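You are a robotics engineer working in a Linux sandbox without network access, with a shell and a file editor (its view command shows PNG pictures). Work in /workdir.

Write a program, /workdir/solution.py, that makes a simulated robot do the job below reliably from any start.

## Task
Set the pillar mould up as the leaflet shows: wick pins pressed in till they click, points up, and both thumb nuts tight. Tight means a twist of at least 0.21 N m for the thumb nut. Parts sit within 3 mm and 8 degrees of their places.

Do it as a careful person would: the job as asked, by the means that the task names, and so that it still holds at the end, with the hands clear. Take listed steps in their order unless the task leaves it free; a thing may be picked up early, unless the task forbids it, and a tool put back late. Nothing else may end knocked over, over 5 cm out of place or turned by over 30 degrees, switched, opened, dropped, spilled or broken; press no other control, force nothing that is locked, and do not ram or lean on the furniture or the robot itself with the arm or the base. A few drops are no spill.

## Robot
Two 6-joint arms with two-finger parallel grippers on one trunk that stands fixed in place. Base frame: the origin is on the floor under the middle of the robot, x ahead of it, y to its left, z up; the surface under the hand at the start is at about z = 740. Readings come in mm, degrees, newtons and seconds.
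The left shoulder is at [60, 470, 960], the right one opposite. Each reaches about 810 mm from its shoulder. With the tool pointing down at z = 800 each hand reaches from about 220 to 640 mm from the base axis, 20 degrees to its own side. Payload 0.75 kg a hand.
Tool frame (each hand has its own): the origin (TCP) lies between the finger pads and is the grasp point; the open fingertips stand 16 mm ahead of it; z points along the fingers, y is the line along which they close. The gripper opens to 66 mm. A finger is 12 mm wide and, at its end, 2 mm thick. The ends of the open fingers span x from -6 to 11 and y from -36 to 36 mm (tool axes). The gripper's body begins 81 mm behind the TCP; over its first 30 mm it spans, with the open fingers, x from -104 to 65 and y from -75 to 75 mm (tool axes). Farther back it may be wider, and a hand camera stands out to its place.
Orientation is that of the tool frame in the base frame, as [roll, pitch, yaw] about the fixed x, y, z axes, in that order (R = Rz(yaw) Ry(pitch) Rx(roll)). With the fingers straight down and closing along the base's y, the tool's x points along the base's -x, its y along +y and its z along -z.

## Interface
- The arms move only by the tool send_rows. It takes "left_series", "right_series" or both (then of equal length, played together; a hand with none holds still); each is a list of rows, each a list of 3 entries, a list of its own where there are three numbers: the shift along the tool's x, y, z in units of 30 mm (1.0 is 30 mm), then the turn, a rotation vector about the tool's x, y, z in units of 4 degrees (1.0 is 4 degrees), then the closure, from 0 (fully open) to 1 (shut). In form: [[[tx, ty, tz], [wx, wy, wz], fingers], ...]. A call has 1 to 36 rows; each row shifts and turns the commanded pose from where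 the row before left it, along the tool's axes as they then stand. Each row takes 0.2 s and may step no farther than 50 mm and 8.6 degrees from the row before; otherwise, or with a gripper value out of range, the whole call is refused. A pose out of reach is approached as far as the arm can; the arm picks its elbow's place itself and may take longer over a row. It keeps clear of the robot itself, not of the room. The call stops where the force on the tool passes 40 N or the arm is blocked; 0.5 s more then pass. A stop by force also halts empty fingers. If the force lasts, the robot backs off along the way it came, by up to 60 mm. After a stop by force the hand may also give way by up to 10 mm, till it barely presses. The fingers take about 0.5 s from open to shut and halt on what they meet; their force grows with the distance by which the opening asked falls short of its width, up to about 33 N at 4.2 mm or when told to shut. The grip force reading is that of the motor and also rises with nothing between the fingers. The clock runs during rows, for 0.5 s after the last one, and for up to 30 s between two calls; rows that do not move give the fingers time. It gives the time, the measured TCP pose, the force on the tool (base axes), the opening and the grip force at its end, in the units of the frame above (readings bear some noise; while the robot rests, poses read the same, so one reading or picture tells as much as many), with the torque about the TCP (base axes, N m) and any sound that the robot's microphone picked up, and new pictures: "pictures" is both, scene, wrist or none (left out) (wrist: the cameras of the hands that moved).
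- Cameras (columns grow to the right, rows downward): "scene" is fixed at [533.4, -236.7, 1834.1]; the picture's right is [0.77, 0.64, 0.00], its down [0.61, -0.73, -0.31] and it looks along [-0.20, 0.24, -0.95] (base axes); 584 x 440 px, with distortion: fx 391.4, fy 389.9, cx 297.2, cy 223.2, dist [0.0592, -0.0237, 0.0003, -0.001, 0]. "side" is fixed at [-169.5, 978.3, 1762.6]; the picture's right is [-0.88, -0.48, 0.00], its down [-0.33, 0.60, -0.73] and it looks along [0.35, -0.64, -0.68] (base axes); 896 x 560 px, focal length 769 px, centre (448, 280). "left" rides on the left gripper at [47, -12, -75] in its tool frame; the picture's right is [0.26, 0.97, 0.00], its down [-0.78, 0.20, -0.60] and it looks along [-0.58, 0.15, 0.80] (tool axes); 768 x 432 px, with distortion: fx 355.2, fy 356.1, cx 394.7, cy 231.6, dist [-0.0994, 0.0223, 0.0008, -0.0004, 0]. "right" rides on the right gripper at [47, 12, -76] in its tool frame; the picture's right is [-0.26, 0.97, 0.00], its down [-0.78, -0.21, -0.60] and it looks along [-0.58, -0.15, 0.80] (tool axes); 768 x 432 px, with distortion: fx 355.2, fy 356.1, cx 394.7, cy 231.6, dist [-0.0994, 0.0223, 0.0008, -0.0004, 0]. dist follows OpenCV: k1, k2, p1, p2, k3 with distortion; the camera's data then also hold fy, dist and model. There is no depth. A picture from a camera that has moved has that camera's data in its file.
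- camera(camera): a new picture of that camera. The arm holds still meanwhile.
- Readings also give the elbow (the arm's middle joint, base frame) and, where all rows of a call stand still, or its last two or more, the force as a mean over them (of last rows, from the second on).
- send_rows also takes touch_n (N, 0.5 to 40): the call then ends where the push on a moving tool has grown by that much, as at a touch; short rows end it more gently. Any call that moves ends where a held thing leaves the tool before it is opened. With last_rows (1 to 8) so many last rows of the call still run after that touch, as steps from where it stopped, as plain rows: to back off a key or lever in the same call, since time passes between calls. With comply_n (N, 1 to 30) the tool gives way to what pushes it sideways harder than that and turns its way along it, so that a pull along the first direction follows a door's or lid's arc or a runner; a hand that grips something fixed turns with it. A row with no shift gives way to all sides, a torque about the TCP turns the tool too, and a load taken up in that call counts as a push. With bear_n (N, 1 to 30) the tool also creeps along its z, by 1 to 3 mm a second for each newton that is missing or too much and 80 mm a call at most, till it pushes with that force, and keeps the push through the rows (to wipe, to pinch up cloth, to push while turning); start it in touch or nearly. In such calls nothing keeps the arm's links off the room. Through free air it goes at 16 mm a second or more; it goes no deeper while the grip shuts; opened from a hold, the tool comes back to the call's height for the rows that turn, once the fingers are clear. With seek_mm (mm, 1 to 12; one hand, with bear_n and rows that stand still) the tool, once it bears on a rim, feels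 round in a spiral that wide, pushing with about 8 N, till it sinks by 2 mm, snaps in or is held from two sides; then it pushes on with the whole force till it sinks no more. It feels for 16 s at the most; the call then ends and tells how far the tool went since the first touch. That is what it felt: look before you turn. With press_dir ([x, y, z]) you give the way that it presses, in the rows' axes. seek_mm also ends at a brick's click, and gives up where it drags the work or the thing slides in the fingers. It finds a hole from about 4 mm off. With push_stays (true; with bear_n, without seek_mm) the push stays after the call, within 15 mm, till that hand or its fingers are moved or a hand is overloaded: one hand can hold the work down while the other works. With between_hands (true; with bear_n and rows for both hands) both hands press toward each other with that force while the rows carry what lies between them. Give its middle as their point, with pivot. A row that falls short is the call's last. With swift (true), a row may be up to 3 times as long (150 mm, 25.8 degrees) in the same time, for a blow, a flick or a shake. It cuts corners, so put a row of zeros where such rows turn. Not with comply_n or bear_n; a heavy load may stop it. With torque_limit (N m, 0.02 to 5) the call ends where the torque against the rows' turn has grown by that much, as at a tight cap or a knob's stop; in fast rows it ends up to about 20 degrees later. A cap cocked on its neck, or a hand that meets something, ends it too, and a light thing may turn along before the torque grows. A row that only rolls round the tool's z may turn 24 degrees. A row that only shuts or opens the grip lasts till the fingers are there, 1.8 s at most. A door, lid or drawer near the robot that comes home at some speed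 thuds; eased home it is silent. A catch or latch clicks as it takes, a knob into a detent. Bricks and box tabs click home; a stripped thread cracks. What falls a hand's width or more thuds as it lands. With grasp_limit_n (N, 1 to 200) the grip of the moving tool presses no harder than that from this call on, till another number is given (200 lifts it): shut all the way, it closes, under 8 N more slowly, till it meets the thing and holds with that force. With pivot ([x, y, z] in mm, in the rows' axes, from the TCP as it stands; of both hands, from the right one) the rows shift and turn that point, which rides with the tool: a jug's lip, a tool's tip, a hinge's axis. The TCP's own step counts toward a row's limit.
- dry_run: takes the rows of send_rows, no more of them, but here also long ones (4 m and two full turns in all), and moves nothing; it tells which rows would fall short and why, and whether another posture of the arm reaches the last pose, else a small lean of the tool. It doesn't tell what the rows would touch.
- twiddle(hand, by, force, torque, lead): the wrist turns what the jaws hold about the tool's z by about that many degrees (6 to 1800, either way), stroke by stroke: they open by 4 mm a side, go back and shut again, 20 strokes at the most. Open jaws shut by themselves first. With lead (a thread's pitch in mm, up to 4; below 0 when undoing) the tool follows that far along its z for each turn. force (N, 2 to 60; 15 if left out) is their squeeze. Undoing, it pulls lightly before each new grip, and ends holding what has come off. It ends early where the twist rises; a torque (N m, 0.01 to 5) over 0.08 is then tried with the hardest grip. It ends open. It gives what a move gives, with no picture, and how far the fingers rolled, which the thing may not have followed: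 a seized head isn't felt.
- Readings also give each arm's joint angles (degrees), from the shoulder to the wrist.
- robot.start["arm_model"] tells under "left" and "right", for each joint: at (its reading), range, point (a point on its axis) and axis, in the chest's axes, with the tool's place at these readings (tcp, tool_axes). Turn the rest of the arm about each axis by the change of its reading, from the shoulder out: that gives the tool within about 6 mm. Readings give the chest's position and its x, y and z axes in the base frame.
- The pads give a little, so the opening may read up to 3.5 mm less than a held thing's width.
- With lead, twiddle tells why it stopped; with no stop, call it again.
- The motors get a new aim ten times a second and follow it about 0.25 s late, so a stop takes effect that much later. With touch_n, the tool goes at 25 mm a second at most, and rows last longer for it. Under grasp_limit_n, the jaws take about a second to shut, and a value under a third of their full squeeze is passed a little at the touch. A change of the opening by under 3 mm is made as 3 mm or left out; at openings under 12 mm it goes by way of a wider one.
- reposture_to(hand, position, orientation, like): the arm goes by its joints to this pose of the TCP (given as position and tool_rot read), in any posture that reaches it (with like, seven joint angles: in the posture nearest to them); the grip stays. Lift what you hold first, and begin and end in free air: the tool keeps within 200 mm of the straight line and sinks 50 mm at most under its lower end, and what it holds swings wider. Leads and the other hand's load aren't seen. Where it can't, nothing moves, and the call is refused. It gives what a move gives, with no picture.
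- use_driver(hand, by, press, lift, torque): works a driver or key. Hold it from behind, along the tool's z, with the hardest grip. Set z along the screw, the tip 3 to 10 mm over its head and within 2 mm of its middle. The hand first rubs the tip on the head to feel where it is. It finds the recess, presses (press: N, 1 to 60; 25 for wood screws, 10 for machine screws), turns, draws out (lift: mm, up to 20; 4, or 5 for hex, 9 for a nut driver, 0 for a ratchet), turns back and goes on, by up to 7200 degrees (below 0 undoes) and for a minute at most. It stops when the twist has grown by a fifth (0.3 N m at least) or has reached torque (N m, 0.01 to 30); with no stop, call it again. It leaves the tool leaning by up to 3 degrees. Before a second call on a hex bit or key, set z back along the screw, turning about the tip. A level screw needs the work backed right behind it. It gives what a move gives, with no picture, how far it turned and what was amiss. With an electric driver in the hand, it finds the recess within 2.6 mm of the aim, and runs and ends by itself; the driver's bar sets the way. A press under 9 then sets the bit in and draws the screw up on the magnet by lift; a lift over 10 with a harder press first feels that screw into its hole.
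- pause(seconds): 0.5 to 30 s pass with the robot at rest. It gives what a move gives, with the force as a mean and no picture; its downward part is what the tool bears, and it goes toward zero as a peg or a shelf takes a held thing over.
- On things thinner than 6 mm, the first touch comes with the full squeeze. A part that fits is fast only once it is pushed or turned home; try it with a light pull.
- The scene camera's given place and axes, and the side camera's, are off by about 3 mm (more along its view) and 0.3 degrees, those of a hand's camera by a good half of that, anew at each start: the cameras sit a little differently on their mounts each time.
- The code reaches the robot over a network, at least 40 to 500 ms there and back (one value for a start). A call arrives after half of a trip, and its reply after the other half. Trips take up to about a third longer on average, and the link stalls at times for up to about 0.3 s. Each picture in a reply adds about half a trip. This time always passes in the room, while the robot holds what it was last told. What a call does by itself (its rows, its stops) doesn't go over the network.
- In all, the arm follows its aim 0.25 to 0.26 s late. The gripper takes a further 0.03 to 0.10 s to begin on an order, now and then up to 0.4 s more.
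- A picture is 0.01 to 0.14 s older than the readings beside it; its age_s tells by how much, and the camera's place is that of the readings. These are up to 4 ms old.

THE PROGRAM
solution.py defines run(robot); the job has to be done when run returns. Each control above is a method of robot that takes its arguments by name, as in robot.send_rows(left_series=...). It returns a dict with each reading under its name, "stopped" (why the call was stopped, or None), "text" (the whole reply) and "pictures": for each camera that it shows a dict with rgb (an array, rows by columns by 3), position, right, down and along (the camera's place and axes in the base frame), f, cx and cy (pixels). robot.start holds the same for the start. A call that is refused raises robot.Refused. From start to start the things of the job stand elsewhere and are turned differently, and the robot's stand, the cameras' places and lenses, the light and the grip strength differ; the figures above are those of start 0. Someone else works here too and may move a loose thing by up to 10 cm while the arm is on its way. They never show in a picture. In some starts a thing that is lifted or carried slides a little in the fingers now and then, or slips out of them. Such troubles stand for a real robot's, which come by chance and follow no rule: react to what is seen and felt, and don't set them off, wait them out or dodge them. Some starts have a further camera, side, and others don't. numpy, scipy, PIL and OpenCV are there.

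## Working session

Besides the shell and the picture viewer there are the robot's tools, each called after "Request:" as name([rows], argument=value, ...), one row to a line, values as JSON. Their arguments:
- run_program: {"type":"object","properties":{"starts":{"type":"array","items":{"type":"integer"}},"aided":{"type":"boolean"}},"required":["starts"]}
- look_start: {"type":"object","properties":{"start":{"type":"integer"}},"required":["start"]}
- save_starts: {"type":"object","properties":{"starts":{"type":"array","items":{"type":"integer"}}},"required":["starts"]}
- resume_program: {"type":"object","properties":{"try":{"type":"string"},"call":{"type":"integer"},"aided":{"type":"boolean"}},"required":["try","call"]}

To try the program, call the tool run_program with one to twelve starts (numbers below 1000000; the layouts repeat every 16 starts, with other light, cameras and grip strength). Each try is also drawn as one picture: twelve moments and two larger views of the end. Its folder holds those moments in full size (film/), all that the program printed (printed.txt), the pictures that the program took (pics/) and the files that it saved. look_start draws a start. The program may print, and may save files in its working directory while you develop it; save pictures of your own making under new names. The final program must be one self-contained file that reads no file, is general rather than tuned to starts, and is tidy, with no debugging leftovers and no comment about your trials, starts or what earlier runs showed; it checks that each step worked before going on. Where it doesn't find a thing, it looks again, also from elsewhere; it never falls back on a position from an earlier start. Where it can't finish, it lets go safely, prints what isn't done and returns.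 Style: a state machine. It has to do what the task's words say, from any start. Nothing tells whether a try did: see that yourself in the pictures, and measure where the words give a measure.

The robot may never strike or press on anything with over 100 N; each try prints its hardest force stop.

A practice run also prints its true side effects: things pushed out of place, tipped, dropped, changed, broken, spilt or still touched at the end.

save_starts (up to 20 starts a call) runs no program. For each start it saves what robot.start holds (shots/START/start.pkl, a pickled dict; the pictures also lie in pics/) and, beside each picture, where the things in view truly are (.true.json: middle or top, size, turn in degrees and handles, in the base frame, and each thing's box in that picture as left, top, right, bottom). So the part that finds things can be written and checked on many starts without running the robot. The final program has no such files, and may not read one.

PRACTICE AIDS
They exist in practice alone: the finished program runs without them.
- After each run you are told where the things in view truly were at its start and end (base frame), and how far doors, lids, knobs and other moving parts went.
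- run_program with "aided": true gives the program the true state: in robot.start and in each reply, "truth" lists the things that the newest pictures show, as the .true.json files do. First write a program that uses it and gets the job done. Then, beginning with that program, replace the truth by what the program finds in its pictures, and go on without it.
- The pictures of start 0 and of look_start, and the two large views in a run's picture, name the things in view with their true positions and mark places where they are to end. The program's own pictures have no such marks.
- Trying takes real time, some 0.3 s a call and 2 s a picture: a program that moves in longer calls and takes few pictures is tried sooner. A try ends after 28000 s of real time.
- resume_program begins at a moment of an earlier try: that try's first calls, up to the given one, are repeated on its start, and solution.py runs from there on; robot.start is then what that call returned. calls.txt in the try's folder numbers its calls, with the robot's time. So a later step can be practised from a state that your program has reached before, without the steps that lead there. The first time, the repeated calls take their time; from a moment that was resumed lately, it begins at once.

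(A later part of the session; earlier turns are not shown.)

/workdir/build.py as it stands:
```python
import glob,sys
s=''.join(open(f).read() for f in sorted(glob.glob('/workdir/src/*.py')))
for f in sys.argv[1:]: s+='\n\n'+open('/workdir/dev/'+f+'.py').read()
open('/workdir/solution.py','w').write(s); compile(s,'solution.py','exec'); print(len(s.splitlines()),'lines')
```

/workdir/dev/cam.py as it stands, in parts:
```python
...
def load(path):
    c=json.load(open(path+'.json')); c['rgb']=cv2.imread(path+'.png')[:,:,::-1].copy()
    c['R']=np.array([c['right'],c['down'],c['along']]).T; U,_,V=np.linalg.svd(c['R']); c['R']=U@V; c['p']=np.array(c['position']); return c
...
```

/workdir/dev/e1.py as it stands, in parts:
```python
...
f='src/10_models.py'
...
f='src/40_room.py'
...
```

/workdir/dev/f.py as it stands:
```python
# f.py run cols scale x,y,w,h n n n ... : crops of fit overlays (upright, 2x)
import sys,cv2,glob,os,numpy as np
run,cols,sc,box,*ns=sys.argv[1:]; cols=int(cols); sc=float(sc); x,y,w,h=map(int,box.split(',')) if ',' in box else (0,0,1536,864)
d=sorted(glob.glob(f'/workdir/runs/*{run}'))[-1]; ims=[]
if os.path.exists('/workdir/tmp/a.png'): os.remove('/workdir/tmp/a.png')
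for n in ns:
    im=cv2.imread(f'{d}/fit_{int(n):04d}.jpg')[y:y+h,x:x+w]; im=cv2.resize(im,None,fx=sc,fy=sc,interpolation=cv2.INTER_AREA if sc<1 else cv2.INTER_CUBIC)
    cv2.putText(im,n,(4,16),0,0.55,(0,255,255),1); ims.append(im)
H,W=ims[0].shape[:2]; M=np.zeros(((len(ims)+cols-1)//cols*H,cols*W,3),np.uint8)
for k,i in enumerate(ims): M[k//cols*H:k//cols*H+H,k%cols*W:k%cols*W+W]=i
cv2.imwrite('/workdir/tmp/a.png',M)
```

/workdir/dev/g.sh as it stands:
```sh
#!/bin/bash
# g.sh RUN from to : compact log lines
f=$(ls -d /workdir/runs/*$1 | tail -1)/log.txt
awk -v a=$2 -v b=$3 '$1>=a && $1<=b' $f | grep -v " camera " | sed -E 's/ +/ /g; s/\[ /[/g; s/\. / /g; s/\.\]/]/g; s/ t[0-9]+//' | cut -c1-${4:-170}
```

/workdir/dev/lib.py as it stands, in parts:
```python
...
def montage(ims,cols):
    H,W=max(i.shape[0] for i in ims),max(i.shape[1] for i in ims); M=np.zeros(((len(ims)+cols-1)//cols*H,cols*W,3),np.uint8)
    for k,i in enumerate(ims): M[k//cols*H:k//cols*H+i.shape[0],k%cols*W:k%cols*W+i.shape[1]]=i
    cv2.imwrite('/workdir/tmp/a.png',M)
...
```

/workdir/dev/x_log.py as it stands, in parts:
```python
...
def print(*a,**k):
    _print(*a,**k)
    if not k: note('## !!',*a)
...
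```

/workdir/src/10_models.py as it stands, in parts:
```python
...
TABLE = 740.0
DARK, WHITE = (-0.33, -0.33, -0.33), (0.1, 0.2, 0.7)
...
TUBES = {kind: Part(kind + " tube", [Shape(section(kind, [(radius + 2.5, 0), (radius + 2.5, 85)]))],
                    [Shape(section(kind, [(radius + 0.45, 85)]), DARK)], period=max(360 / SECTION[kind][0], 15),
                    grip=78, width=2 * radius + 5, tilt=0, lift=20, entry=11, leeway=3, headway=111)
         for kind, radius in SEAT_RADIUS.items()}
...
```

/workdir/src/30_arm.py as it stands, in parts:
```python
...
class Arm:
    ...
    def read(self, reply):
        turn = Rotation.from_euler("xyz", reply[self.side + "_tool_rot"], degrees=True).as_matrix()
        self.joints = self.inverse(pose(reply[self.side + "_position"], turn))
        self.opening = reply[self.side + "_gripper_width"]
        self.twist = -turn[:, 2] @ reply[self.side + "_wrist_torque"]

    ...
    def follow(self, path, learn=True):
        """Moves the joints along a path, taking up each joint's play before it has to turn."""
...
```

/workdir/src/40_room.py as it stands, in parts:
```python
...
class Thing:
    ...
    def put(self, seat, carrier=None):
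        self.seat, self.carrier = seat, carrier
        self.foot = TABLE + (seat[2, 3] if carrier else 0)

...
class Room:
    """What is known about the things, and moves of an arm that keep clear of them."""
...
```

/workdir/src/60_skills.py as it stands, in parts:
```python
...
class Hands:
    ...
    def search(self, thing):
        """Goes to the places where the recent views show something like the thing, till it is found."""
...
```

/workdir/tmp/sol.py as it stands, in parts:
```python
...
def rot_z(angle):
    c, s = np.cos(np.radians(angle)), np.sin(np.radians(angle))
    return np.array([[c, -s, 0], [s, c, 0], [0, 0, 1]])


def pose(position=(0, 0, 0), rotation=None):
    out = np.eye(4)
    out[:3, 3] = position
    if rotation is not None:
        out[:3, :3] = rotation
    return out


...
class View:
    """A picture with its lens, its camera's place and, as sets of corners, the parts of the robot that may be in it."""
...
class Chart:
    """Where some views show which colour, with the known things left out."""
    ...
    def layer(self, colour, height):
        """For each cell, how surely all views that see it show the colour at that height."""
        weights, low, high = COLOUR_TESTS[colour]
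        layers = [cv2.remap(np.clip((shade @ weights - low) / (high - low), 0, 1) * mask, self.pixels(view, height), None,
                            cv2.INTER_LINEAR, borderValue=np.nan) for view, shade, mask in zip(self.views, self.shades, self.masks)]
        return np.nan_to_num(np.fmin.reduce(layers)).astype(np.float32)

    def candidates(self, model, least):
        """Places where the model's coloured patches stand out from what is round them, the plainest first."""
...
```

```bash
cd /workdir/dev && ls ../runs/025_start1/scene*; grep "## search" ../runs/025_start1/log.txt | cut -c1-330; cat > t.py <<'E'
from lib import *
import json
def pic(f):
    d=json.load(open(f[:-3]+'json')); d['rgb']=cv2.imread(f)[:,:,::-1]; return d
fs=sorted(glob.glob('/workdir/runs/025_start1/pics/*.png')); k=[i for i,f in enumerate(fs) if 'scene' in f]; print([fs[i][-14:] for i in k]); i=k[3]
vs=[View(pic(f)) for f in fs[i-2:i+1]]
R=Room(); R.base.put(pose((431,178,TABLE),rot_z(102))); R.block.put(pose((631,294,TABLE),rot_z(-100)))
ims=[cv2.resize(v.rgb[:,:,::-1].astype(np.uint8),(600,340)) for v in vs]
for v in vs:
    C=Chart([v],R.things); L=np.dstack([C.layer(DARK,10),C.layer(DARK,85),C.free*0.3]); im=cv2.resize((L[::-1,::-1]*255).astype(np.uint8),(551,340)); cv2.circle(im,(int(551*(680-213)/1360),int(340*(980-529)/840)),14,(0,0,255)); ims.append(im)
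    print([p[:2,3] for p in C.candidates(TUBES['round'],0.1)][:12])
montage(ims,3)
E
python3 t.py
```

```text
../runs/025_start1/scene.pkl
../runs/025_start1/scene_0044.pkl
../runs/025_start1/scene_0352.pkl
../runs/025_start1/scene_0389.pkl
../runs/025_start1/scene_0406.pkl
../runs/025_start1/scene_0417.pkl
../runs/025_start1/scene_0430.pkl
../runs/025_start1/scene_0441.pkl
../runs/025_start1/scene_0452.pkl
55 ## search [[332.0, -548.0], [898.0, 547.0]] [('leafl', 793, -76, -88), ('base', 530, 1, 60), ('parts', 532, -385, -115), ('pin b', 631, 295, 80), ('squar', 431, 255, 48), ('round', 525, 291, -1), ('hexag', 365, -105, 30)]
['/000_scene.png', '/007_scene.png', '/057_scene.png', '/398_scene.png', '/437_scene.png', '/455_scene.png', '/466_scene.png', '/479_scene.png', '/490_scene.png', '/501_scene.png']
[array([532., 204.]), array([460., 540.]), array([ 976., -580.]), array([620., 416.]), array([548., 404.]), array([ 644., -328.]), array([524., 124.]), array([472., -32.]), array([904., 676.]), array([976., 596.]), array([692., 432.]), array([900., 480.])]
[array([304., 200.]), array([528., 204.]), array([420.,   4.]), array([484.,   4.]), array([488.,   4.]), array([ 492., -128.]), array([480., -56.]), array([920., 244.]), array([748., 276.]), array([ 412., -228.]), array([332., 100.]), array([860., 200.])]
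[array([372., -96.]), array([528., 212.]), array([152., 408.]), array([ 308., -324.]), array([ 296., -608.]), array([ 232., -608.]), array([804., 616.]), array([ 732., -680.]), array([ 592., -680.]), array([ 596., -296.]), array([ 188., -496.]), array([ 520., -488.])]
```

View /workdir/tmp/a.png

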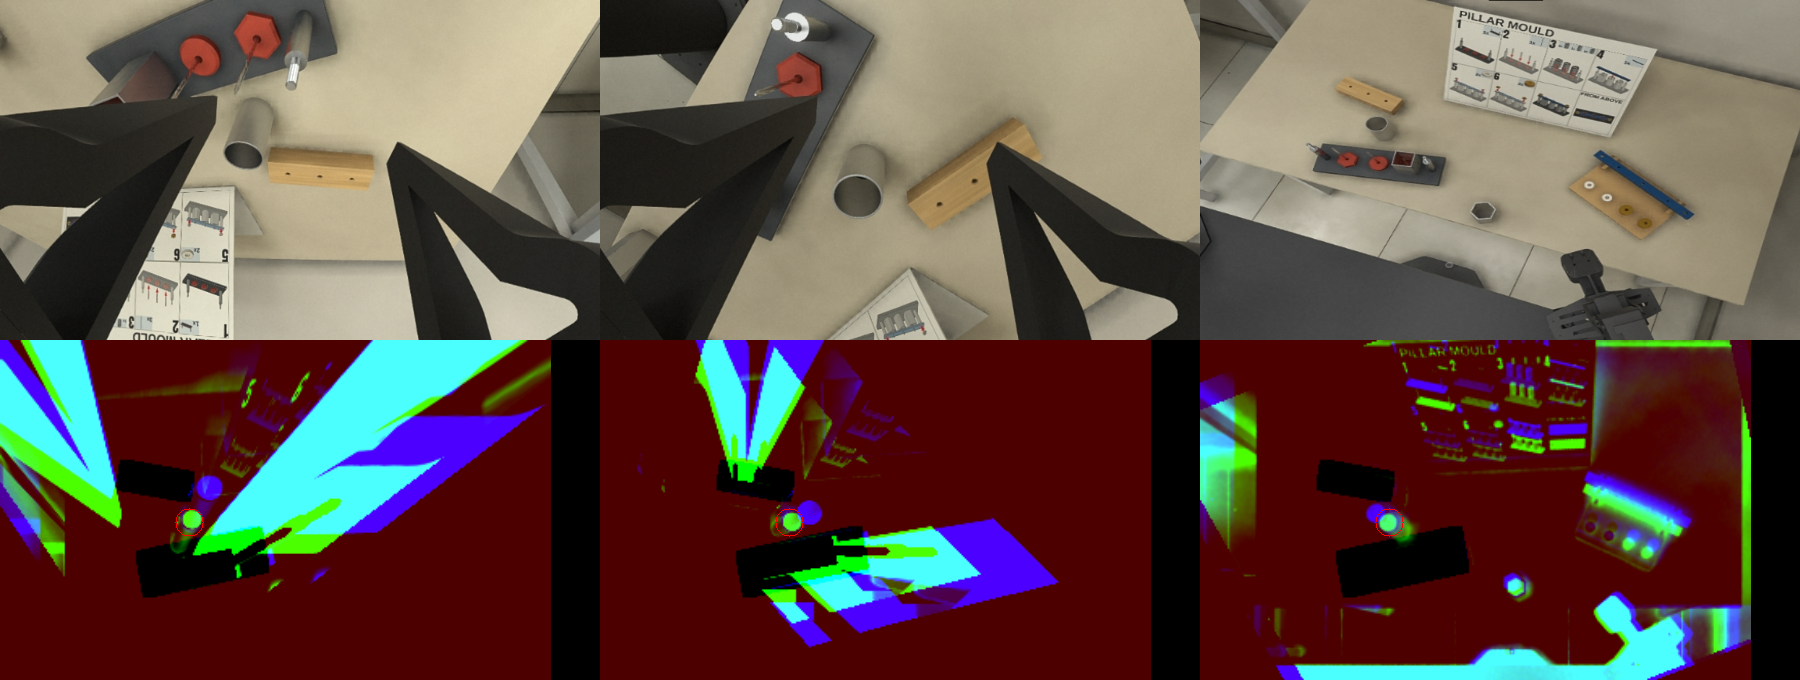

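```bash
cd /workdir && dev/g.sh 025_start10 564 657 130 | sed 's/<enter<fit//; s/<fit<fit//; s/<line_up<enter/ LU/; s/<settle<hover/ H/; s/ T .*//; s/thumb //' | cut -c1-80 | tr '\n' ';' | cut -c1-5500; python3 dev/f.py 025_start10 3 0.8 450,330,620,534 $(ls runs/025_start10 | grep -E "fit_0(56|57|58|64|45[5-9]|46)" | sed 's/fit_0*//; s/.jpg//' | tail -9)
```

```text
564 travel<travel<hover r [367.2 -133.1 950 ] F [-11 -12 -4];565 hold nut 0.86 125 slid [0.2 -0.1 -0.4] [-0 -0.9 -0 ];565 fit bridge bar 0.79 49 d [0.2 -0.3 -0.9 0 0.1 0.2];566 glide r [372.6 -135.4 900.9] F [1 2 5];567 nudge LU r [372.6 -135.4 899.4] F [1 0 5];568 nudge LU r [371 -134.7 898.4] F [4 3 2];569 nudge LU r [370.9 -134.8 898.2] F [-1 0 1];570 nudge LU r [371.1 -135.3 898.1] F [1 2 1];571 enter r [371.9 -135.6 895 ] F [0 2 4];572 nudge LU r [372.7 -136.7 894.8] F [-8 -8 -2];573 nudge LU r [371.2 -135.4 895 ] F [-3 -4 -1];574 enter r [371.4 -135.7 892.9] F [1 1 10];575 glide r [371.9 -132.1 889.8] F [6 7 13];575 ## enter nut False tilt 0 [-4.37 -0.57 -1.42];576 glide r [372.3 -131.3 914.7] F [0 0 -9];577 travel<travel<hover r [370.9 -134.4 946.9] F [0 0 -9];578 hold nut 0.42 52 slid [0 0 0] [0 0 0];578 fit bridge bar 1.00 57 d [-0.4 0.4 -1.3 0.1 0.1 -0.1];579 glide r [369.9 -135.6 899.2] F [1 3 5];580 nudge LU r [371.2 -135.1 899 ] F [-3 -2 1];581 enter r [371.6 -135.3 894.7] F [1 1 5];582 nudge LU r [371.1 -135.7 894.4] F [0 -1 -1];583 enter r [370.5 -135.5 893.1] F [0 1 8];584 glide r [370.1 -133.8 887.3] F [1 1 9];585 glide r [370.8 -133.4 885.4] F [2 2 20];586 hold nut 0.27 35 slid [0 0 0] [0 0 0];586 ## enter nut False tilt 1 [-2.59 -0.75 -5.4 ];587 glide r [370.7 -133 913.1] F [1 0 -10];588 travel<travel<hover r [369.5 -134.7 949.1] F [-1 0 -9];589 hold nut 0.34 44 slid [0 0 0] [0 0 0];589 fit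 bridge bar 1.00 57 d [-0.2 0.2 -1.1 0 0.1 -0 ];590 glide r [371.6 -137.7 897.8] F [-0 -1 4];591 nudge LU r [370.4 -135 896.7] F [4 4 3];592 nudge LU r [370.2 -135.3 896.2] F [4 5 3];593 nudge LU r [371.1 -136.4 896.3] F [-0 1 0];594 nudge LU r [369.1 -136.7 894.2] F [4 4 4];595 nudge LU r [369.6 -137.3 894 ] F [-2 -2 2];596 nudge LU r [369.7 -137.1 893.5] F [-10 -11 -0];597 nudge LU r [370.4 -135.5 893 ] F [-10 -10 0];598 nudge LU r [370.3 -135.4 893.1] F [-4 -4 -1];599 nudge LU r [370.2 -135.4 893.1] F [0 1 1];600 nudge LU r [370.2 -135.5 893.1] F [1 3 -0];601 enter r [369 -136.6 895 ] F [-5 -6 1];602 nudge LU r [369.8 -136.8 894.8] F [3 2 1];603 nudge LU r [369.7 -135.6 893.6] F [5 5 3];604 nudge LU r [369.9 -136 893.1] F [0 -0 2];605 enter r [369.8 -136 893.2] F [-2 -3 6];606 glide r [368.7 -137.2 890 ] F [-2 -2 13];606 ## enter nut False tilt 1 [1.02 -0.39 -0.97];607 glide r [365.8 -138.2 911.8] F [1 -1 -9];608 travel<travel<hover r [370 -133 947.8] F [-1 0 -8];609 hold nut 0.82 120 slid [1.1 -0.1 -3.6] [0 7.3 -0 ];609 fit bridge bar 1.00 57 d [0 0.4 -1.4 0 0.1 0.1];610 glide r [371.7 -137.3 895.8] F [12 12 -3];611 nudge LU r [373.7 -133.7 896.3] F [9 10 -2];612 nudge LU r [373.1 -134.4 895.6] F [6 6 -4];613 nudge LU r [372.5 -133.4 895.8] F [4 6 -1];614 nudge LU r [372.5 -133.4 895.9] F [5 6 -4];615 nudge LU r [373.1 -134.8 895.9] F [-4 -3 -6];616 nudge LU r [373.2 -134.6 896.2] F [2 2 -5];617 nudge LU r [372.8 -133.8 896.5] F [5 6 -1];618 nudge LU r [373.3 -134.2 896.8] F [5 5 -7];619 nudge LU r [373.1 -134.1 897.1] F [8 8 -4];620 nudge LU r [373.8 -133.3 897.1] F [7 8 -3];621 enter r [373.3 -134.1 891.1] F [-8 -9 3];622 nudge LU r [373.3 -134.1 891.1] F [-1 -2 6];623 nudge LU r [372.1 -134.9 890.9] F [-5 -4 3];624 nudge LU r [372.1 -134.9 890.8] F [-2 -2 6];625 nudge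 LU r [372.2 -134.9 890.8] F [0 -1 10];626 nudge LU r [372.2 -134.7 890.8] F [-6 -7 6];627 nudge LU r [372.4 -134.6 890.8] F [-7 -8 9];628 nudge LU r [373.6 -133.2 891 ] F [-6 -5 7];629 nudge LU r [373.4 -133.3 891 ] F [-7 -6 4];630 nudge LU r [371.3 -135 890.8] F [-2 -2 5];631 nudge LU r [372.7 -134.2 890.8] F [-1 -1 11];632 enter r [372.8 -134.1 890.7] F [-9 -9 11];633 glide r [373.2 -133.8 889.8] F [-5 -7 19];633 ## enter nut False tilt 7 [-1.35 0.57 1.71];634 glide r [373.9 -131.1 910.5] F [1 -1 -9];635 travel<travel<hover r [371.3 -134.2 929.3] F [-1 1 -9];636 hold nut 0.89 123 slid [-0.1 0.1 -0.6] [0 1.6 -0 ];636 fit bridge bar 0.81 47 d [-0 0.6 -1.2 0 0.1 0 ];637 glide r [371.5 -136.5 891.2] F [1 1 6];638 nudge LU r [373.1 -134.9 891.4] F [1 1 1];639 nudge LU r [372.6 -134.5 891.1] F [1 2 6];640 enter r [372.7 -134 890.5] F [-7 -7 4];641 nudge LU r [372.8 -134 890.5] F [1 1 3];642 nudge LU r [372.7 -134 890.5] F [4 3 3];643 nudge LU r [372.7 -134.2 890.5] F [3 5 2];644 nudge LU r [372.6 -134.3 890.4] F [0 1 2];645 nudge LU r [372.6 -134.4 890.4] F [1 2 1];646 enter r [371.8 -134.7 890.2] F [-3 -4 5];647 glide r [372.2 -134.5 889.9] F [2 -0 23];647 ## enter nut False tilt 9 [-0.65 -0.01 2.01];648 glide r [371.3 -134.5 913.6] F [1 1 -9];649 travel<travel<hover r [371.5 -134.7 926.8] F [-1 2 -9];650 hold nut 0.90 120 slid [-0.1 0 -0.1] [0 0.6 -0 ];650 fit bridge bar 0.74 43 d [-0.2 0.7 -0.9 0 0.1 0 ];651 glide r [372.2 -136.1 893.8] F [2 1 5];652 nudge LU r [374.2 -134.3 892.8] F [4 4 2];653 nudge LU r [374.1 -134.4 892.7] F [1 1 0];654 nudge LU r [373.7 -134.8 892.1] F [5 4 2];655 enter r [373.6 -134.9 892.1] F [-2 -3 3];656 enter r [373 -135.1 890.3] F [-9 -9 4];657 glide r [373.3 -135 890.1] F [-7 -5 14];657 ## enter nut False tilt 9 [-0.65 0.01 1.95];
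```

View /workdir/tmp/a.png

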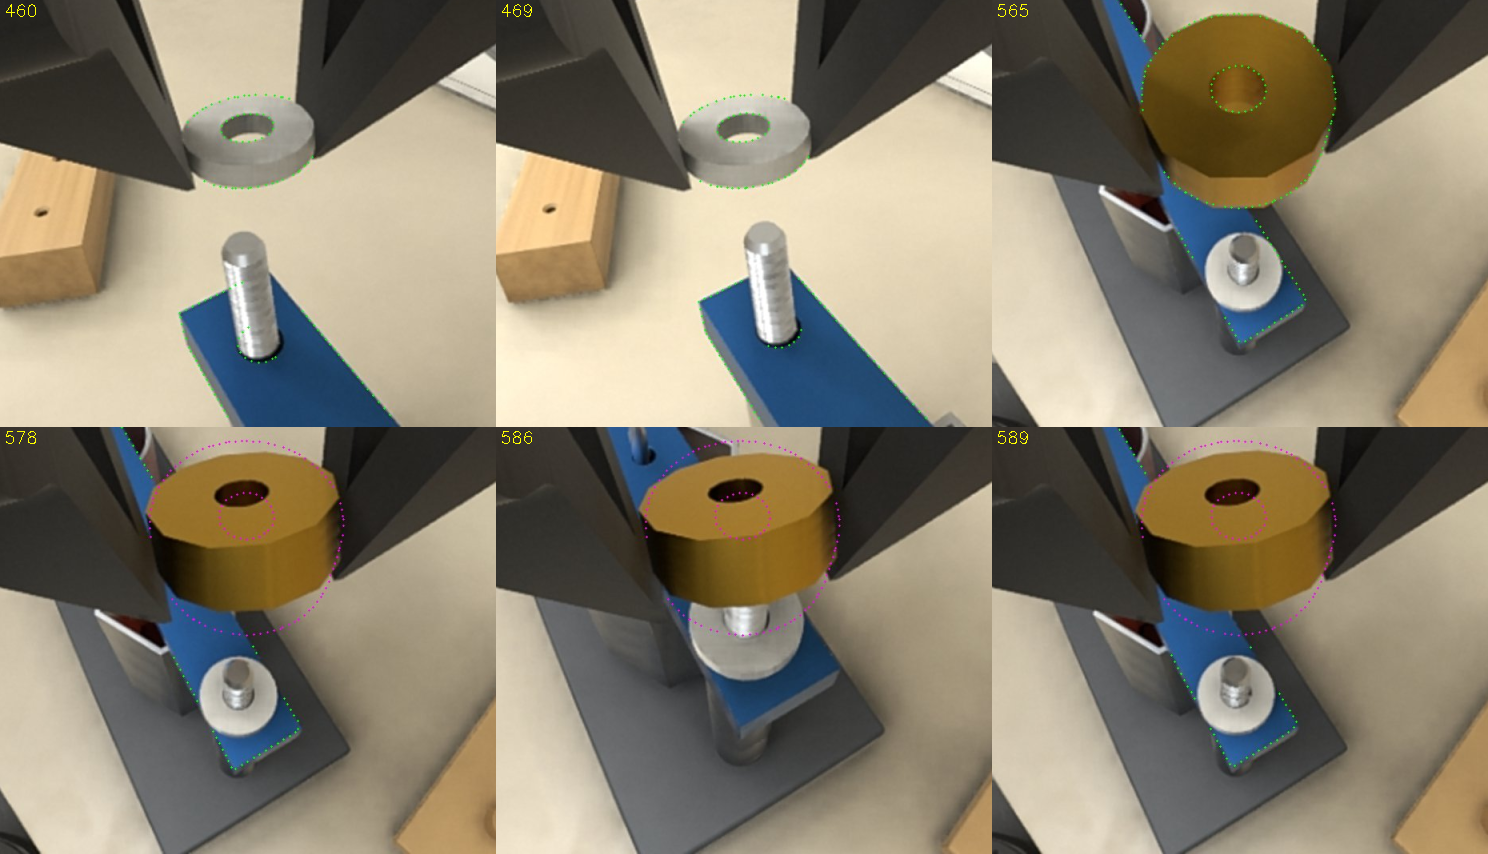

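```bash
cd /workdir && dev/g.sh 025_start1 196 304 130 | grep -v "nudge" | sed 's/<enter<fit//; s/<fit<fit//; s/<settle<hover/ H/; s/ T .*//; s/wick //; s/travel<travel<//' | cut -c1-80 | tr '\n' ';' | cut -c1-4500; python3 dev/f.py 025_start1 4 0.8 560,300,460,564 $(ls runs/025_start1 | grep -E "fit_0(19[6-9]|2[0-3]|29)" | sed 's/fit_0*//; s/.jpg//' | tail -8)
```

```text
196 grip<pick<pick l [631 293.9 813.6] F [-14 5 0];197 glide<pick<pick l [629.9 293.3 844.5] F [-2 1 -8];198 hover l [413.8 251.2 962.3] F [15 -10 2];199 hover l [413.1 246.6 898.1] F [3 -1 6];200 hold pin 0.88 126 slid [3.5 -0.5 -0.7] [0.6 1.1 -0.1];200 fit base 0.96 185 d [0.1 -0.3 0.3 0 0.1 0 ];201 glide<hover<fit l [416.8 252.4 885.5] F [-7 3 2];202 hold pin 0.77 114 slid [1.3 -0.2 -0.3] [0.2 1.3 -0.1];202 fit base 1.00 190 d [0 -0 0.2 -0 0.2 -0.1];203 glide l [420 251.1 849.9] F [3 -2 6];204 hold pin 0.95 98 slid [-0.1 -0 0.3] [0.1 -0 -0 ];205 glide l [418.8 251.4 840.9] F [3 -2 5];207 enter l [417.5 250.4 836.6] F [2 -2 5];209 enter l [416.9 250.9 834.4] F [-3 2 11];210 glide l [418.4 251.2 833.9] F [-4 1 14];210 ## enter pin False tilt 12 [0.03 2.68 1.13];211 glide l [419.2 251.2 847 ] F [-1 0 -9];212 hover l [418.2 251.1 885.6] F [0 1 -9];213 hold pin 0.78 117 slid [-0.4 0.1 -0.3] [-0.1 1.5 0 ];213 fit base 0.99 191 d [0.2 -0 0.2 0.1 0.2 -0 ];214 glide l [414.8 252.1 851.4] F [4 -2 6];215 hold pin 0.92 98 slid [-0 0.1 0.1] [0 -0 0];216 glide l [418.7 252.1 839.5] F [4 -3 5];220 enter l [418.1 252.3 834.5] F [-3 2 4];222 enter l [417.8 252.4 833.8] F [0 -0 10];223 glide l [417.9 251.7 833.9] F [-6 5 9];223 ## enter pin False tilt 14 [-0.63 1.68 1.43];224 glide l [417.6 252.1 849.2] F [-0 2 -9];225 hover l [416.8 251.3 883.2] F [-2 2 -8];226 hold pin 0.82 117 slid [-2.5 0.4 0.3] [-0.7 -4.3 0.1];226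 fit base 1.00 198 d [0.1 -0.7 -0.4 -0.1 0.3 0.2];227 glide<hover<fit l [416.6 249.5 890.4] F [-1 -1 -8];228 hold pin 0.83 122 slid [1.1 -0.2 -0.1] [0.4 2.2 -0.1];228 fit base 0.98 190 d [0.2 -0.2 -0.1 -0 0.2 -0.1];229 glide<hover<fit l [416.7 250.7 888.3] F [1 0 4];230 hold pin 0.76 114 slid [1.2 -0.2 -0.3] [0.4 2.1 -0.1];230 fit base 1.00 187 d [-0.4 -0.5 0.3 -0.1 0.2 0 ];231 glide<hover<fit l [416.1 252.8 882.2] F [2 -2 4];232 hold pin 0.88 126 slid [-2.4 0.4 0.3] [-0.7 -4.2 0.1];232 fit base 0.99 195 d [0.2 0.1 0.1 -0 0.2 0 ];233 glide<hover<fit l [414.9 249.8 891 ] F [-1 -1 -8];234 glide l [415.5 247.8 848.7] F [2 -2 6];235 hold pin 0.91 92 slid [-0.2 0.1 0.1] [-0.1 0 0 ];236 glide l [416.2 247.2 839.9] F [4 -2 6];237 enter l [414.9 247.9 836 ] F [0 -0 2];238 enter l [414.4 248.4 833.5] F [-2 1 7];239 glide l [415.7 247.6 832.7] F [-12 7 9];239 ## enter pin False tilt 10 [0.07 1.38 0.2 ];240 glide l [415.3 247.6 851.5] F [-1 1 -10];241 hover l [415.4 250.5 891.2] F [-2 0 -9];242 hold pin 0.84 123 slid [1.5 -0.2 -0.2] [0.3 2.4 -0.1];242 fit base 0.98 188 d [0.2 -0.1 0.1 -0 0.2 0.1];243 glide<hover<fit l [415.6 249.9 884.4] F [-10 9 -0];244 hold pin 0.74 110 slid [0.5 -0.1 -0.2] [0.2 0.8 -0.1];244 fit base 1.00 190 d [-0.1 0.2 0.3 0 0.2 -0.1];245 glide l [419.5 254 850.2] F [3 -2 5];246 hold pin 0.92 96 slid [-0.2 0.1 0.3] [-0 0 0];247 glide l [419.9 250.4 840.6] F [3 -2 5];251 enter l [416.8 252.9 834.9] F [-3 3 3];253 enter l [419.2 252 833.8] F [0 1 10];254 glide l [419.7 251.5 833.5] F [6 -6 15];254 ## enter pin False tilt 13 [0.24 3.14 1.19];255 glide l [418.8 251.7 850.4] F [-1 1 -9];256 hover l [415.5 250.4 884.8] F [-1 1 -9];257 hold pin 0.74 111 slid [0.6 -0.1 -0.4] [0.1 0.6 -0 ];257 fit base 1.00 189 d [-0.1 0.1 0.1 -0 0.2 0 ];258 glide l [416.4 253.1 848.2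] F [3 -2 6];259 hold pin 0.97 103 slid [-0.1 0 0.2] [0 -0 -0];260 glide l [418.6 250.8 839.8] F [1 0 5];261 enter l [417.8 250.7 836.1] F [1 0 4];262 enter l [417.1 251.2 833.3] F [-8 6 8];263 glide l [417.7 250.6 833.2] F [0 0 15];263 ## enter pin False tilt 14 [0.71 2.16 0.9 ];264 glide l [417.2 249.9 851.2] F [-1 0 -9];265 hover l [417.8 252.7 883.8] F [-2 0 -9];266 hold pin 0.82 116 slid [-2.9 0.3 0.9] [-0.4 -5.1 0 ];266 fit base 0.98 194 d [-0.2 0.1 -0 -0 0.2 0 ];267 glide<hover<fit l [416.4 249.4 895.4] F [-1 -2 -8];268 hold pin 0.89 129 slid [1.7 -0.2 -0.5] [0.1 2 -0 ];268 fit base 0.98 193 d [0.4 0.1 -0.1 -0.1 0.1 0.1];269 glide<hover<fit l [415.4 251.5 888.7] F [2 -1 5];270 hold pin 0.74 110 slid [0.9 -0.1 -0.4] [0.3 1.7 -0.1];270 fit base 0.99 189 d [-0.6 0.6 0.4 -0 0.2 -0.1];271 glide l [417.5 249.3 849.7] F [3 -2 6];272 hold pin 0.92 96 slid [-0.1 0 0 ] [-0 0 0];273 glide l [420.5 248.8 837.6] F [3 -3 6];275 enter l [419.8 249.7 835.4] F [-1 1 4];276 enter l [419.4 249.9 833.2] F [-3 3 9];277 glide l [420.4 249.5 833.3] F [3 -2 15];277 ## enter pin False tilt 12 [-0.26 2.95 1.23];278 glide l [419.5 249.7 850.1] F [-1 1 -9];279 hover l [416.6 252.3 886.6] F [-1 -0 -9];280 hold pin 0.88 125 slid [-2.2 0.3 0.2] [-0.6 -3.9 0.1];280 fit base 0.9
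```

View /workdir/tmp/a.png

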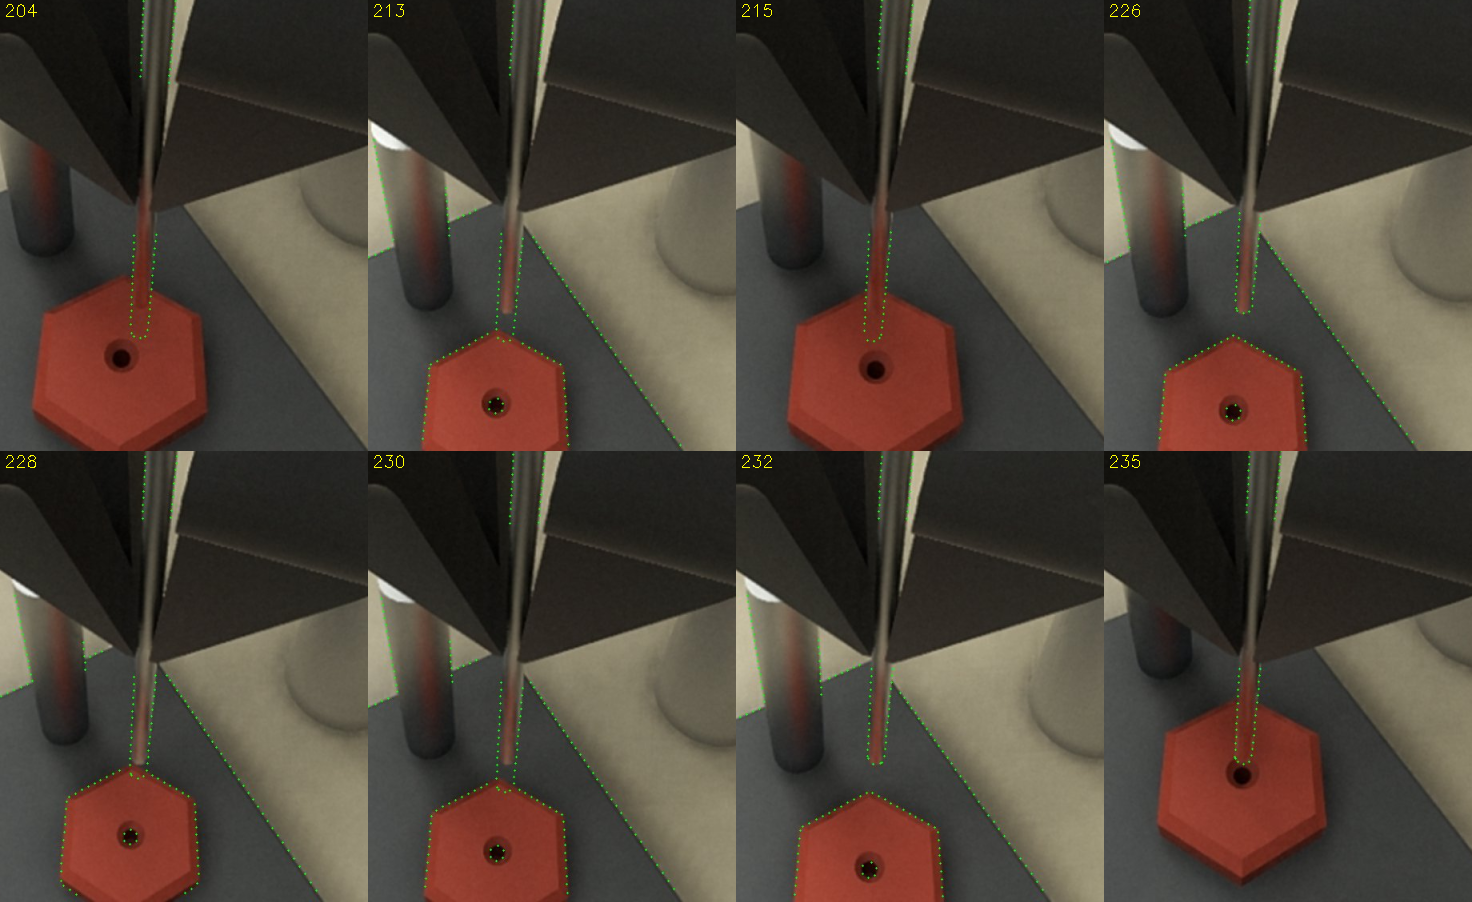

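```bash
cd /workdir && for d in runs/024* runs/025*; do echo -n "$d "; python3 - $d <<'E'
import sys,re,numpy as np,collections
L=open(sys.argv[1]+'/log.txt').read().split('\n'); D=collections.defaultdict(list)
for l in L:
    if ' camera ' in l: cam=l.split()[2][0]+' '+('hover' if 'hover' in l else 'pick' if 'pick' in l else 'insp' if 'insp' in l else 'x')
    m=re.search(r' fit (.*) (\d\.\d\d) (\d+) d \[(.*)\]',l)
    if m and float(m[2])>0.7 and cam[2]!='x' and m[1] in('base','bridge bar','washer','thumb nut'): D[m[1][:3]+' '+cam].append(float(m[4].split()[2]))
print('; '.join('%s %.1f/%.1f'%(k,np.mean(v),np.std(v)) for k,v in sorted(D.items())))
E
done; dev/g.sh 025_start8 538 562 120 | grep "fit\|!!"; python3 dev/f.py 025_start8 2 0.5 all 545 561
```

```text
runs/024_start2 bas l hover -0.0/0.4; bas l insp 0.7/0.0; bas r hover -0.5/0.3; bas r insp -0.6/0.4; bri r pick -2.3/0.1; thu r pick -2.0/0.2; was r pick -0.9/0.6
runs/024_start9 bas l hover -0.1/0.3; bas l insp 0.2/0.1; bas r hover -0.3/0.4; bas r insp -0.8/0.0; bri r pick 0.5/0.7; thu r pick 0.2/0.4; was r pick 0.7/0.5
runs/025_start1 bas l hover 0.0/0.2; bas l insp -0.3/0.2
runs/025_start10 bas l hover -0.0/0.3; bas l insp -0.8/0.2; bas r hover -0.4/0.0; bas r insp 0.4/0.3; bri r hover -0.5/0.7; bri r pick 2.5/0.2; thu r pick 1.6/0.2; was r pick 1.9/0.3
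runs/025_start5 bas l hover 0.1/0.3; bas l insp 0.3/0.4; bas r hover 0.0/0.0; bas r insp 0.6/0.0; bri r hover 0.0/0.2; bri r pick -0.1/0.3; thu r pick -1.2/0.1; was r pick -0.3/0.4
runs/025_start8 bas l hover 0.7/0.2; bas l insp 0.4/0.5; bas r hover 0.0/0.0; bas r insp 0.2/0.1; bri r hover 0.1/0.5; bri r pick -0.1/0.3; thu r pick -0.4/0.0; was r pick 0.1/0.2
545 fit bridge bar 0.51 109 d [0.8 1.3 -0.1 0 -0 -1.1]
545 ## !! tighten: the base is not where it was
554 fit base 1.00 50 d [-0.7 2.9 0.8 -0.2 -0 0.6]
561 fit bridge bar 0.41 75 d [-2.2 -0.5 0.1 -0 0.1 0.3]
561 ## !! tighten: the base is not where it was
```

View /workdir/tmp/a.png

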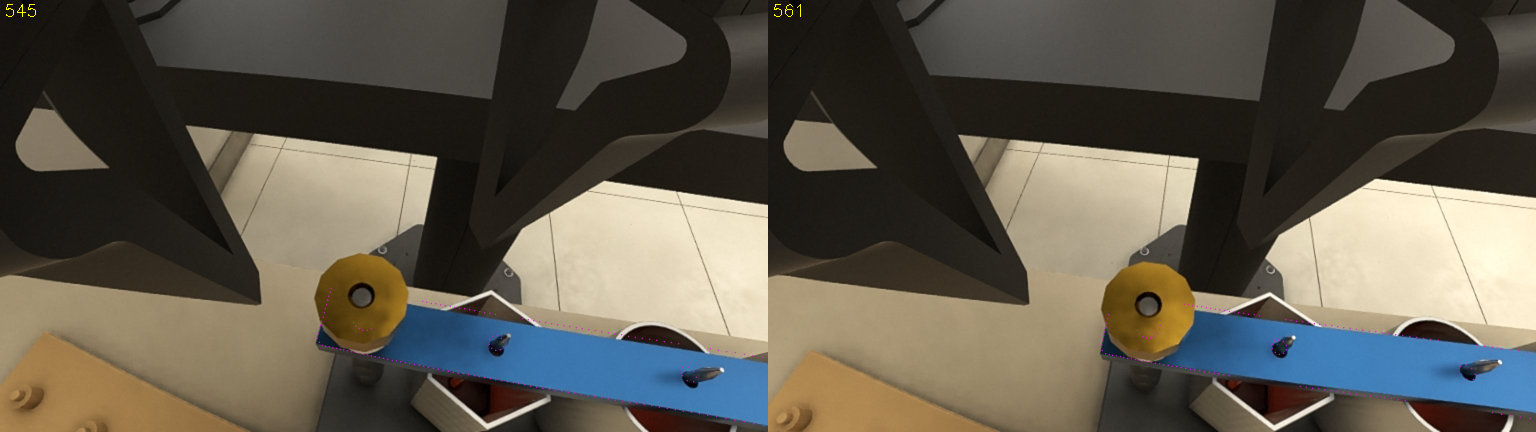

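```bash
cd /workdir && for d in runs/025*; do grep -q "roll<tighten" $d/log.txt && { echo $d; grep "## pull" $d/log.txt | tail -1; grep "## search" $d/log.txt | tail -2 | cut -c1-110; grep "roll<\|## tighten" $d/log.txt | python3 -c "
import sys,re
o=[];g=0
for l in sys.stdin:
    if '##' in l: o.append('\n'); continue
    m=re.search(r'T (\S+) w (\S+) (\d+)',l); g=max(g,int(m[3]))
    o.append(('(%d)' if int(m[3])<5 else '%d')%round(float(m[1])*100)+('!' if 'grew' in l else ''))
print(g,'N',*o)"; }; done; dev/g.sh 025_start8 520 540 130
```

```text
runs/025_start10
359 ## pull True [396.03 -22.26 738.86] -103.0 []
58 ## search [[286.0, -547.0], [910.0, 547.0]] [('leafl', 772, 44, -102), ('base', 509, 20, -112), ('parts', 4
681 ## search [[286.0, -547.0], [910.0, 547.0]] [('leafl', 772, 44, -102), ('base', 390, -23, -101), ('parts',
33 N 11 (-3) 10 (-7) 7 (-3) 12 (-7) 5 (3) 13 (-4) 7 (-7) -37! 1 30 30 32 40 36 34 41 38 31 14 
 3 (-6) 5 (1) 8 (3) 3 (1) 3 (-1) 1 (0) 1 (0) -26! 11 32 32 37 47 38 

runs/025_start5
395 ## pull True [390.08  -0.65 740.66] 85.6 []
59 ## search [[337.0, -546.0], [933.0, 547.0]] [('leafl', 802, -56, -80), ('base', 506, -37, -178), ('parts', 
33 N 9 (-5) 12 (-1) 7 (1) 5 (-2) 4 (1) 7 (1) 2 (-6) -40! -6 32 34 36 38 42 44 
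 6 (1) 10 (-1) 4 (-1) 2 (0) -1 (1) 5 (2) 4 (-5) -26! 9 35 27 37 43 48 

runs/025_start8
340 ## pull True [345.36  -0.32 740.2 ] -89.1 []
554 ## search [[280.0, -532.0], [881.0, 547.0]] [('leafl', 779, 20, -89), ('base', 339, -5, -92), ('parts', 46
567 ## search [[280.0, -532.0], [881.0, 547.0]] [('leafl', 779, 20, -89), ('base', 348, 0, -90), ('parts', 462
33 N 6 (-4) 6 (-6) 9 (1) 9 (-7) 6 (-1) 4 (-1) 2 (-9) -21! 0 39 41 45 
 2 (-3) 3 (-3) 11 (-4) 13 (-2) 8 (-2) 11 (-6) 10 (1) -22! 11 30 31 35 43 43 48 

520 press<tighten<tighten l [349.4 121.5 872.9] F [-5 5 -0] T -0.02 w 28.1 33 
521 grip<tighten<tighten l [348.9 120.6 872.8] F [1 -1 0] T 0.04 w 43.2 0 
522 roll<tighten<tighten l [349 120 873.6] F [-3 3 -1] T -0.01 w 43.2 0 
523 grip<tighten<tighten l [348.6 119.8 873.5] F [-0 2 0] T -0.03 w 28.4 33 
524 press<tighten<tighten l [348.7 119.7 873.5] F [-1 4 9] T 0.04 w 28.4 32 
525 roll<tighten<tighten l [350.4 121.5 871.7] F [-2 6 5] T 0.02 w 28.1 32 
526 press<tighten<tighten l [350.4 121.6 871.7] F [-5 6 0] T 0.0 w 28.1 32 
527 grip<tighten<tighten l [350.5 121.5 871.8] F [-3 4 -3] T 0.05 w 43.2 0 
528 roll<tighten<tighten l [350 120.1 872.4] F [-4 4 -2] T -0.09 w 43.2 0 
529 grip<tighten<tighten l [349.4 119.7 872.2] F [2 -2 -0] T -0.01 w 28.7 32 
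530 press<tighten<tighten l [349.4 119.5 872.2] F [0 2 8] T 0.08 w 28.7 33 
531 roll<tighten<tighten l [350.2 122.2 870.4] F [4 -6 3] T -0.21 w 28.1 33 stopped in row 28 (left hand): the torque grew by the 
532 roll<wring<tighten l [350.1 122.1 870.5] F [-2 2 0] T 0.0 w 28.1 32 
533 roll<wring<tighten l [350.2 122.2 870.4] F [-1 0 -0] T 0.39 w 28.1 33 
534 roll<wring<tighten l [350.3 122.2 870.5] F [-3 5 0] T 0.41 w 28.1 33 
535 roll<wring<tighten l [350.4 122.3 870.5] F [1 -2 -0] T 0.45 w 28.1 32 
535 ## wring 0.42
536 press<tighten<tighten l [350.5 122.3 870.5] F [3 -3 -1] T -0.18 w 28.1 33 
537 grip<tighten<tighten l [349.8 121.7 870.6] F [2 -3 -2] T 0.01 w 43.2 0 
538 glide<tighten<tighten l [350.2 121 906.4] F [-2 1 -8] T -0.07 w 43.2 0 
538 ## tighten left
538 ## choose TIGHTEN
539 grip<tighten<tighten r [229.3 -468.9 1061.6] F [-1 1 0] T -0.07 w 66.0 0 
540 travel<park<travel l [277.8 441.4 1059.6] F [11 -3 4] T -0.06 w 43.2 0 
```

```bash
cd /workdir/dev && cat > t.py <<'E'
import pickle,glob,numpy as np
np.set_printoptions(suppress=True,linewidth=220,precision=2,sign=' ')
F=pickle.load(open('/workdir/runs/025_start10/follow.pkl','rb'))
for n,side,who,learn,j0,a0,sag,play,path,a1,j1 in F:
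    if 566<=n<=583 or 610<=n<=620: print(n,who[:5],'want',path[-1]-j0,'got',j1-j0,'aim-j',a1-j1)
print(sag,play)
for f in sorted(glob.glob('/workdir/runs/025*/follow.pkl')):
    F=pickle.load(open(f,'rb')); E=np.array([r[10]-r[8][-1] for r in F if r[2]=='enter'][::2]); print(f[14:26],len(E),'swing rms',np.sqrt((E**2).mean(0)))
E
python3 t.py
```

```text
566 glide want [-0.55  3.11  5.25  0.14 -8.55 -0.96] got [-0.68  3.32  4.55  0.07 -7.74 -1.26] aim-j [-0.17 -0.02  1.47  0.08 -0.96 -0.17]
567 nudge want [ 0.    0.15  0.    0.37  0.    0.  ] got [-0.03  0.18  0.01  0.08 -0.07 -0.07] aim-j [-0.08 -0.05  1.31  0.39 -0.8  -0.07]
568 nudge want [ 0.    0.    0.09  0.36  0.    0.06] got [-0.01  0.03  0.17  0.53 -0.09  0.09] aim-j [-0.07 -0.6   1.39  0.14 -0.71 -0.03]
569 nudge want [ 0.    0.    0.   -0.15  0.    0.  ] got [ 0.   -0.01  0.06  0.   -0.05 -0.  ] aim-j [-0.07 -0.59  1.22 -0.41 -0.66 -0.05]
570 nudge want [ 0.    0.    0.   -0.15  0.    0.  ] got [-0.06 -0.03  0.07  0.   -0.04 -0.06] aim-j [-0.01 -0.56  1.14 -0.52 -0.62  0.02]
571 enter want [ 0.    0.49 -0.   -0.    0.    0.  ] got [-0.05  0.33  0.09 -0.12 -0.34 -0.11] aim-j [ 0.04  0.12  1.06 -0.22 -0.29  0.07]
572 nudge want [ 0.28  0.    0.   -0.42  0.15  0.45] got [ 0.03  0.09 -0.13 -0.5   0.23  0.23] aim-j [ 0.4  -0.66  1.18 -0.37 -0.62  0.21]
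573 nudge want [ 0.28  0.    0.    0.    0.09  0.28] got [ 0.25 -0.03  0.01 -0.    0.01  0.25] aim-j [ 0.36 -0.63  1.17 -0.3  -0.52  0.17]
574 enter want [-0.    0.68  0.   -0.   -0.   -0.  ] got [ 0.02  0.24  0.03 -0.15 -0.1   0.17] aim-j [ 0.24  0.4   1.14 -0.14 -0.52 -0.06]
575 glide want [-0.01  0.61  1.03  0.22 -1.62 -0.19] got [ 0.15  0.03  0.6   0.31 -1.8  -0.02] aim-j [ 0.07  0.53  1.85  0.   -0.77 -0.28]
576 glide want [ 0.   -1.56 -2.06  0.01  3.63 -0.02] got [ 0.02 -1.95 -1.91 -0.01  3.26 -0.16] aim-j [ 0.06 -2.29  0.58  0.01 -0.18  0.09]
577 trave want [-0.18 -1.5  -4.25 -0.06  7.54 -0.07] got [-0.05 -1.21 -4.52 -0.29  7.53  0.08] aim-j [-0.22 -2.7   0.89 -0.16 -0.3  -0.25]
579 glide want [-0.11  2.15  6.22  0.22 -9.43  0.05] got [-0.14  1.98  6.42  0.42 -9.26 -0.09] aim-j [-0.1  -0.04  1.43  0.12 -0.99 -0.06]
580 nudge want [ 0.    0.    0.   -0.13 -0.43  0.08] got [ 0.02  0.02  0.01 -0.24 -0.39  0.01] aim-j [-0.12 -0.56  1.28 -0.25 -1.03  0.1 ]
581 enter want [ 0.    0.66 -0.    0.    0.   -0.  ] got [ 0.01  0.44  0.16 -0.15 -0.43  0.05] aim-j [-0.13  0.18  1.12 -0.05 -0.48 -0.04]
582 nudge want [ 0.    0.    0.    0.18  0.17  0.08] got [-0.01  0.04  0.    0.05  0.17  0.37] aim-j [-0.12 -0.58  1.11  0.29 -0.5  -0.22]
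583 enter want [ 0.    0.65  0.   -0.    0.   -0.  ] got [-0.06  0.09  0.12  0.32 -0.14 -0.29] aim-j [-0.06  0.52  0.99 -0.17 -0.46  0.08]
610 glide want [ -1.04  -1.34  13.02   2.27 -19.57  -2.01] got [ -1.3   -1.66  13.55   2.4  -19.31  -2.4 ] aim-j [-0.14 -2.03  1.12  0.16 -0.86 -0.06]
611 nudge want [ 0.    0.    0.    0.53 -0.96 -0.2 ] got [ 0.03 -0.    0.03  0.37 -1.19 -0.11] aim-j [-0.08 -1.54  0.87  0.32 -0.63 -0.14]
612 nudge want [ 0.   0.   0.1  0.1  0.   0. ] got [-0.04 -0.04  0.2   0.08 -0.04  0.01] aim-j [-0.01 -1.5   1.02  0.29 -0.59 -0.06]
613 nudge want [ 0.    0.    0.    0.11 -0.06 -0.13] got [ 0.   -0.03  0.04  0.4  -0.13 -0.13] aim-j [-0.02 -1.47  0.8   0.   -0.64 -0.12]
614 nudge want [ 0.    0.    0.   -0.28  0.    0.  ] got [ 0.   -0.01 -0.01 -0.    0.02  0.  ] aim-j [-0.02 -1.46  0.81 -0.39 -0.61 -0.06]
615 nudge want [ 0.    0.    0.   -0.28  0.    0.  ] got [ 0.01 -0.05  0.04 -0.51  0.1   0.2 ] aim-j [-0.02 -1.41  0.77 -0.07 -0.69 -0.26]
616 nudge want [ 0.    0.    0.    0.21 -0.15 -0.2 ] got [ 0.01  0.01 -0.08 -0.01  0.07  0.02] aim-j [-0.03 -1.42  0.85  0.29 -0.88 -0.33]
617 nudge want [ 0.    0.    0.    0.19 -0.11 -0.19] got [-0.04 -0.04  0.03  0.42 -0.1  -0.28] aim-j [ 0.01 -1.39  0.82 -0.   -0.82 -0.17]
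618 nudge want [ 0.   -0.07  0.   -0.12  0.    0.  ] got [ 0.02  0.01 -0.1  -0.27  0.13  0.18] aim-j [-0.   -2.11  0.91  0.02 -0.86 -0.3 ]
619 nudge want [ 0.   -0.05  0.    0.11  0.   -0.14] got [-0.02 -0.08  0.07  0.13 -0.07  0.  ] aim-j [ 0.02 -2.06  0.77  0.1  -0.66 -0.35]
620 nudge want [ 0.    0.    0.    0.   -0.07 -0.14] got [-0.   -0.03  0.1   0.06 -0.46 -0.25] aim-j [ 0.02 -1.54  0.67  0.02 -0.42 -0.2 ]
[-1.74  1.02 -1.01  0.97 -0.41 -3.46] [ 0.23  2.44  0.64  0.35  0.22  0.52]
025_start1/f 10 swing rms [ 0.07  0.15  0.12  0.17  0.21  0.12]
025_start10/ 30 swing rms [ 0.05  0.23  0.32  0.17  0.33  0.13]
025_start5/f 18 swing rms [ 0.06  0.21  0.29  0.23  0.33  0.15]
025_start8/f 11 swing rms [ 0.06  0.16  0.35  0.11  0.36  0.09]
```

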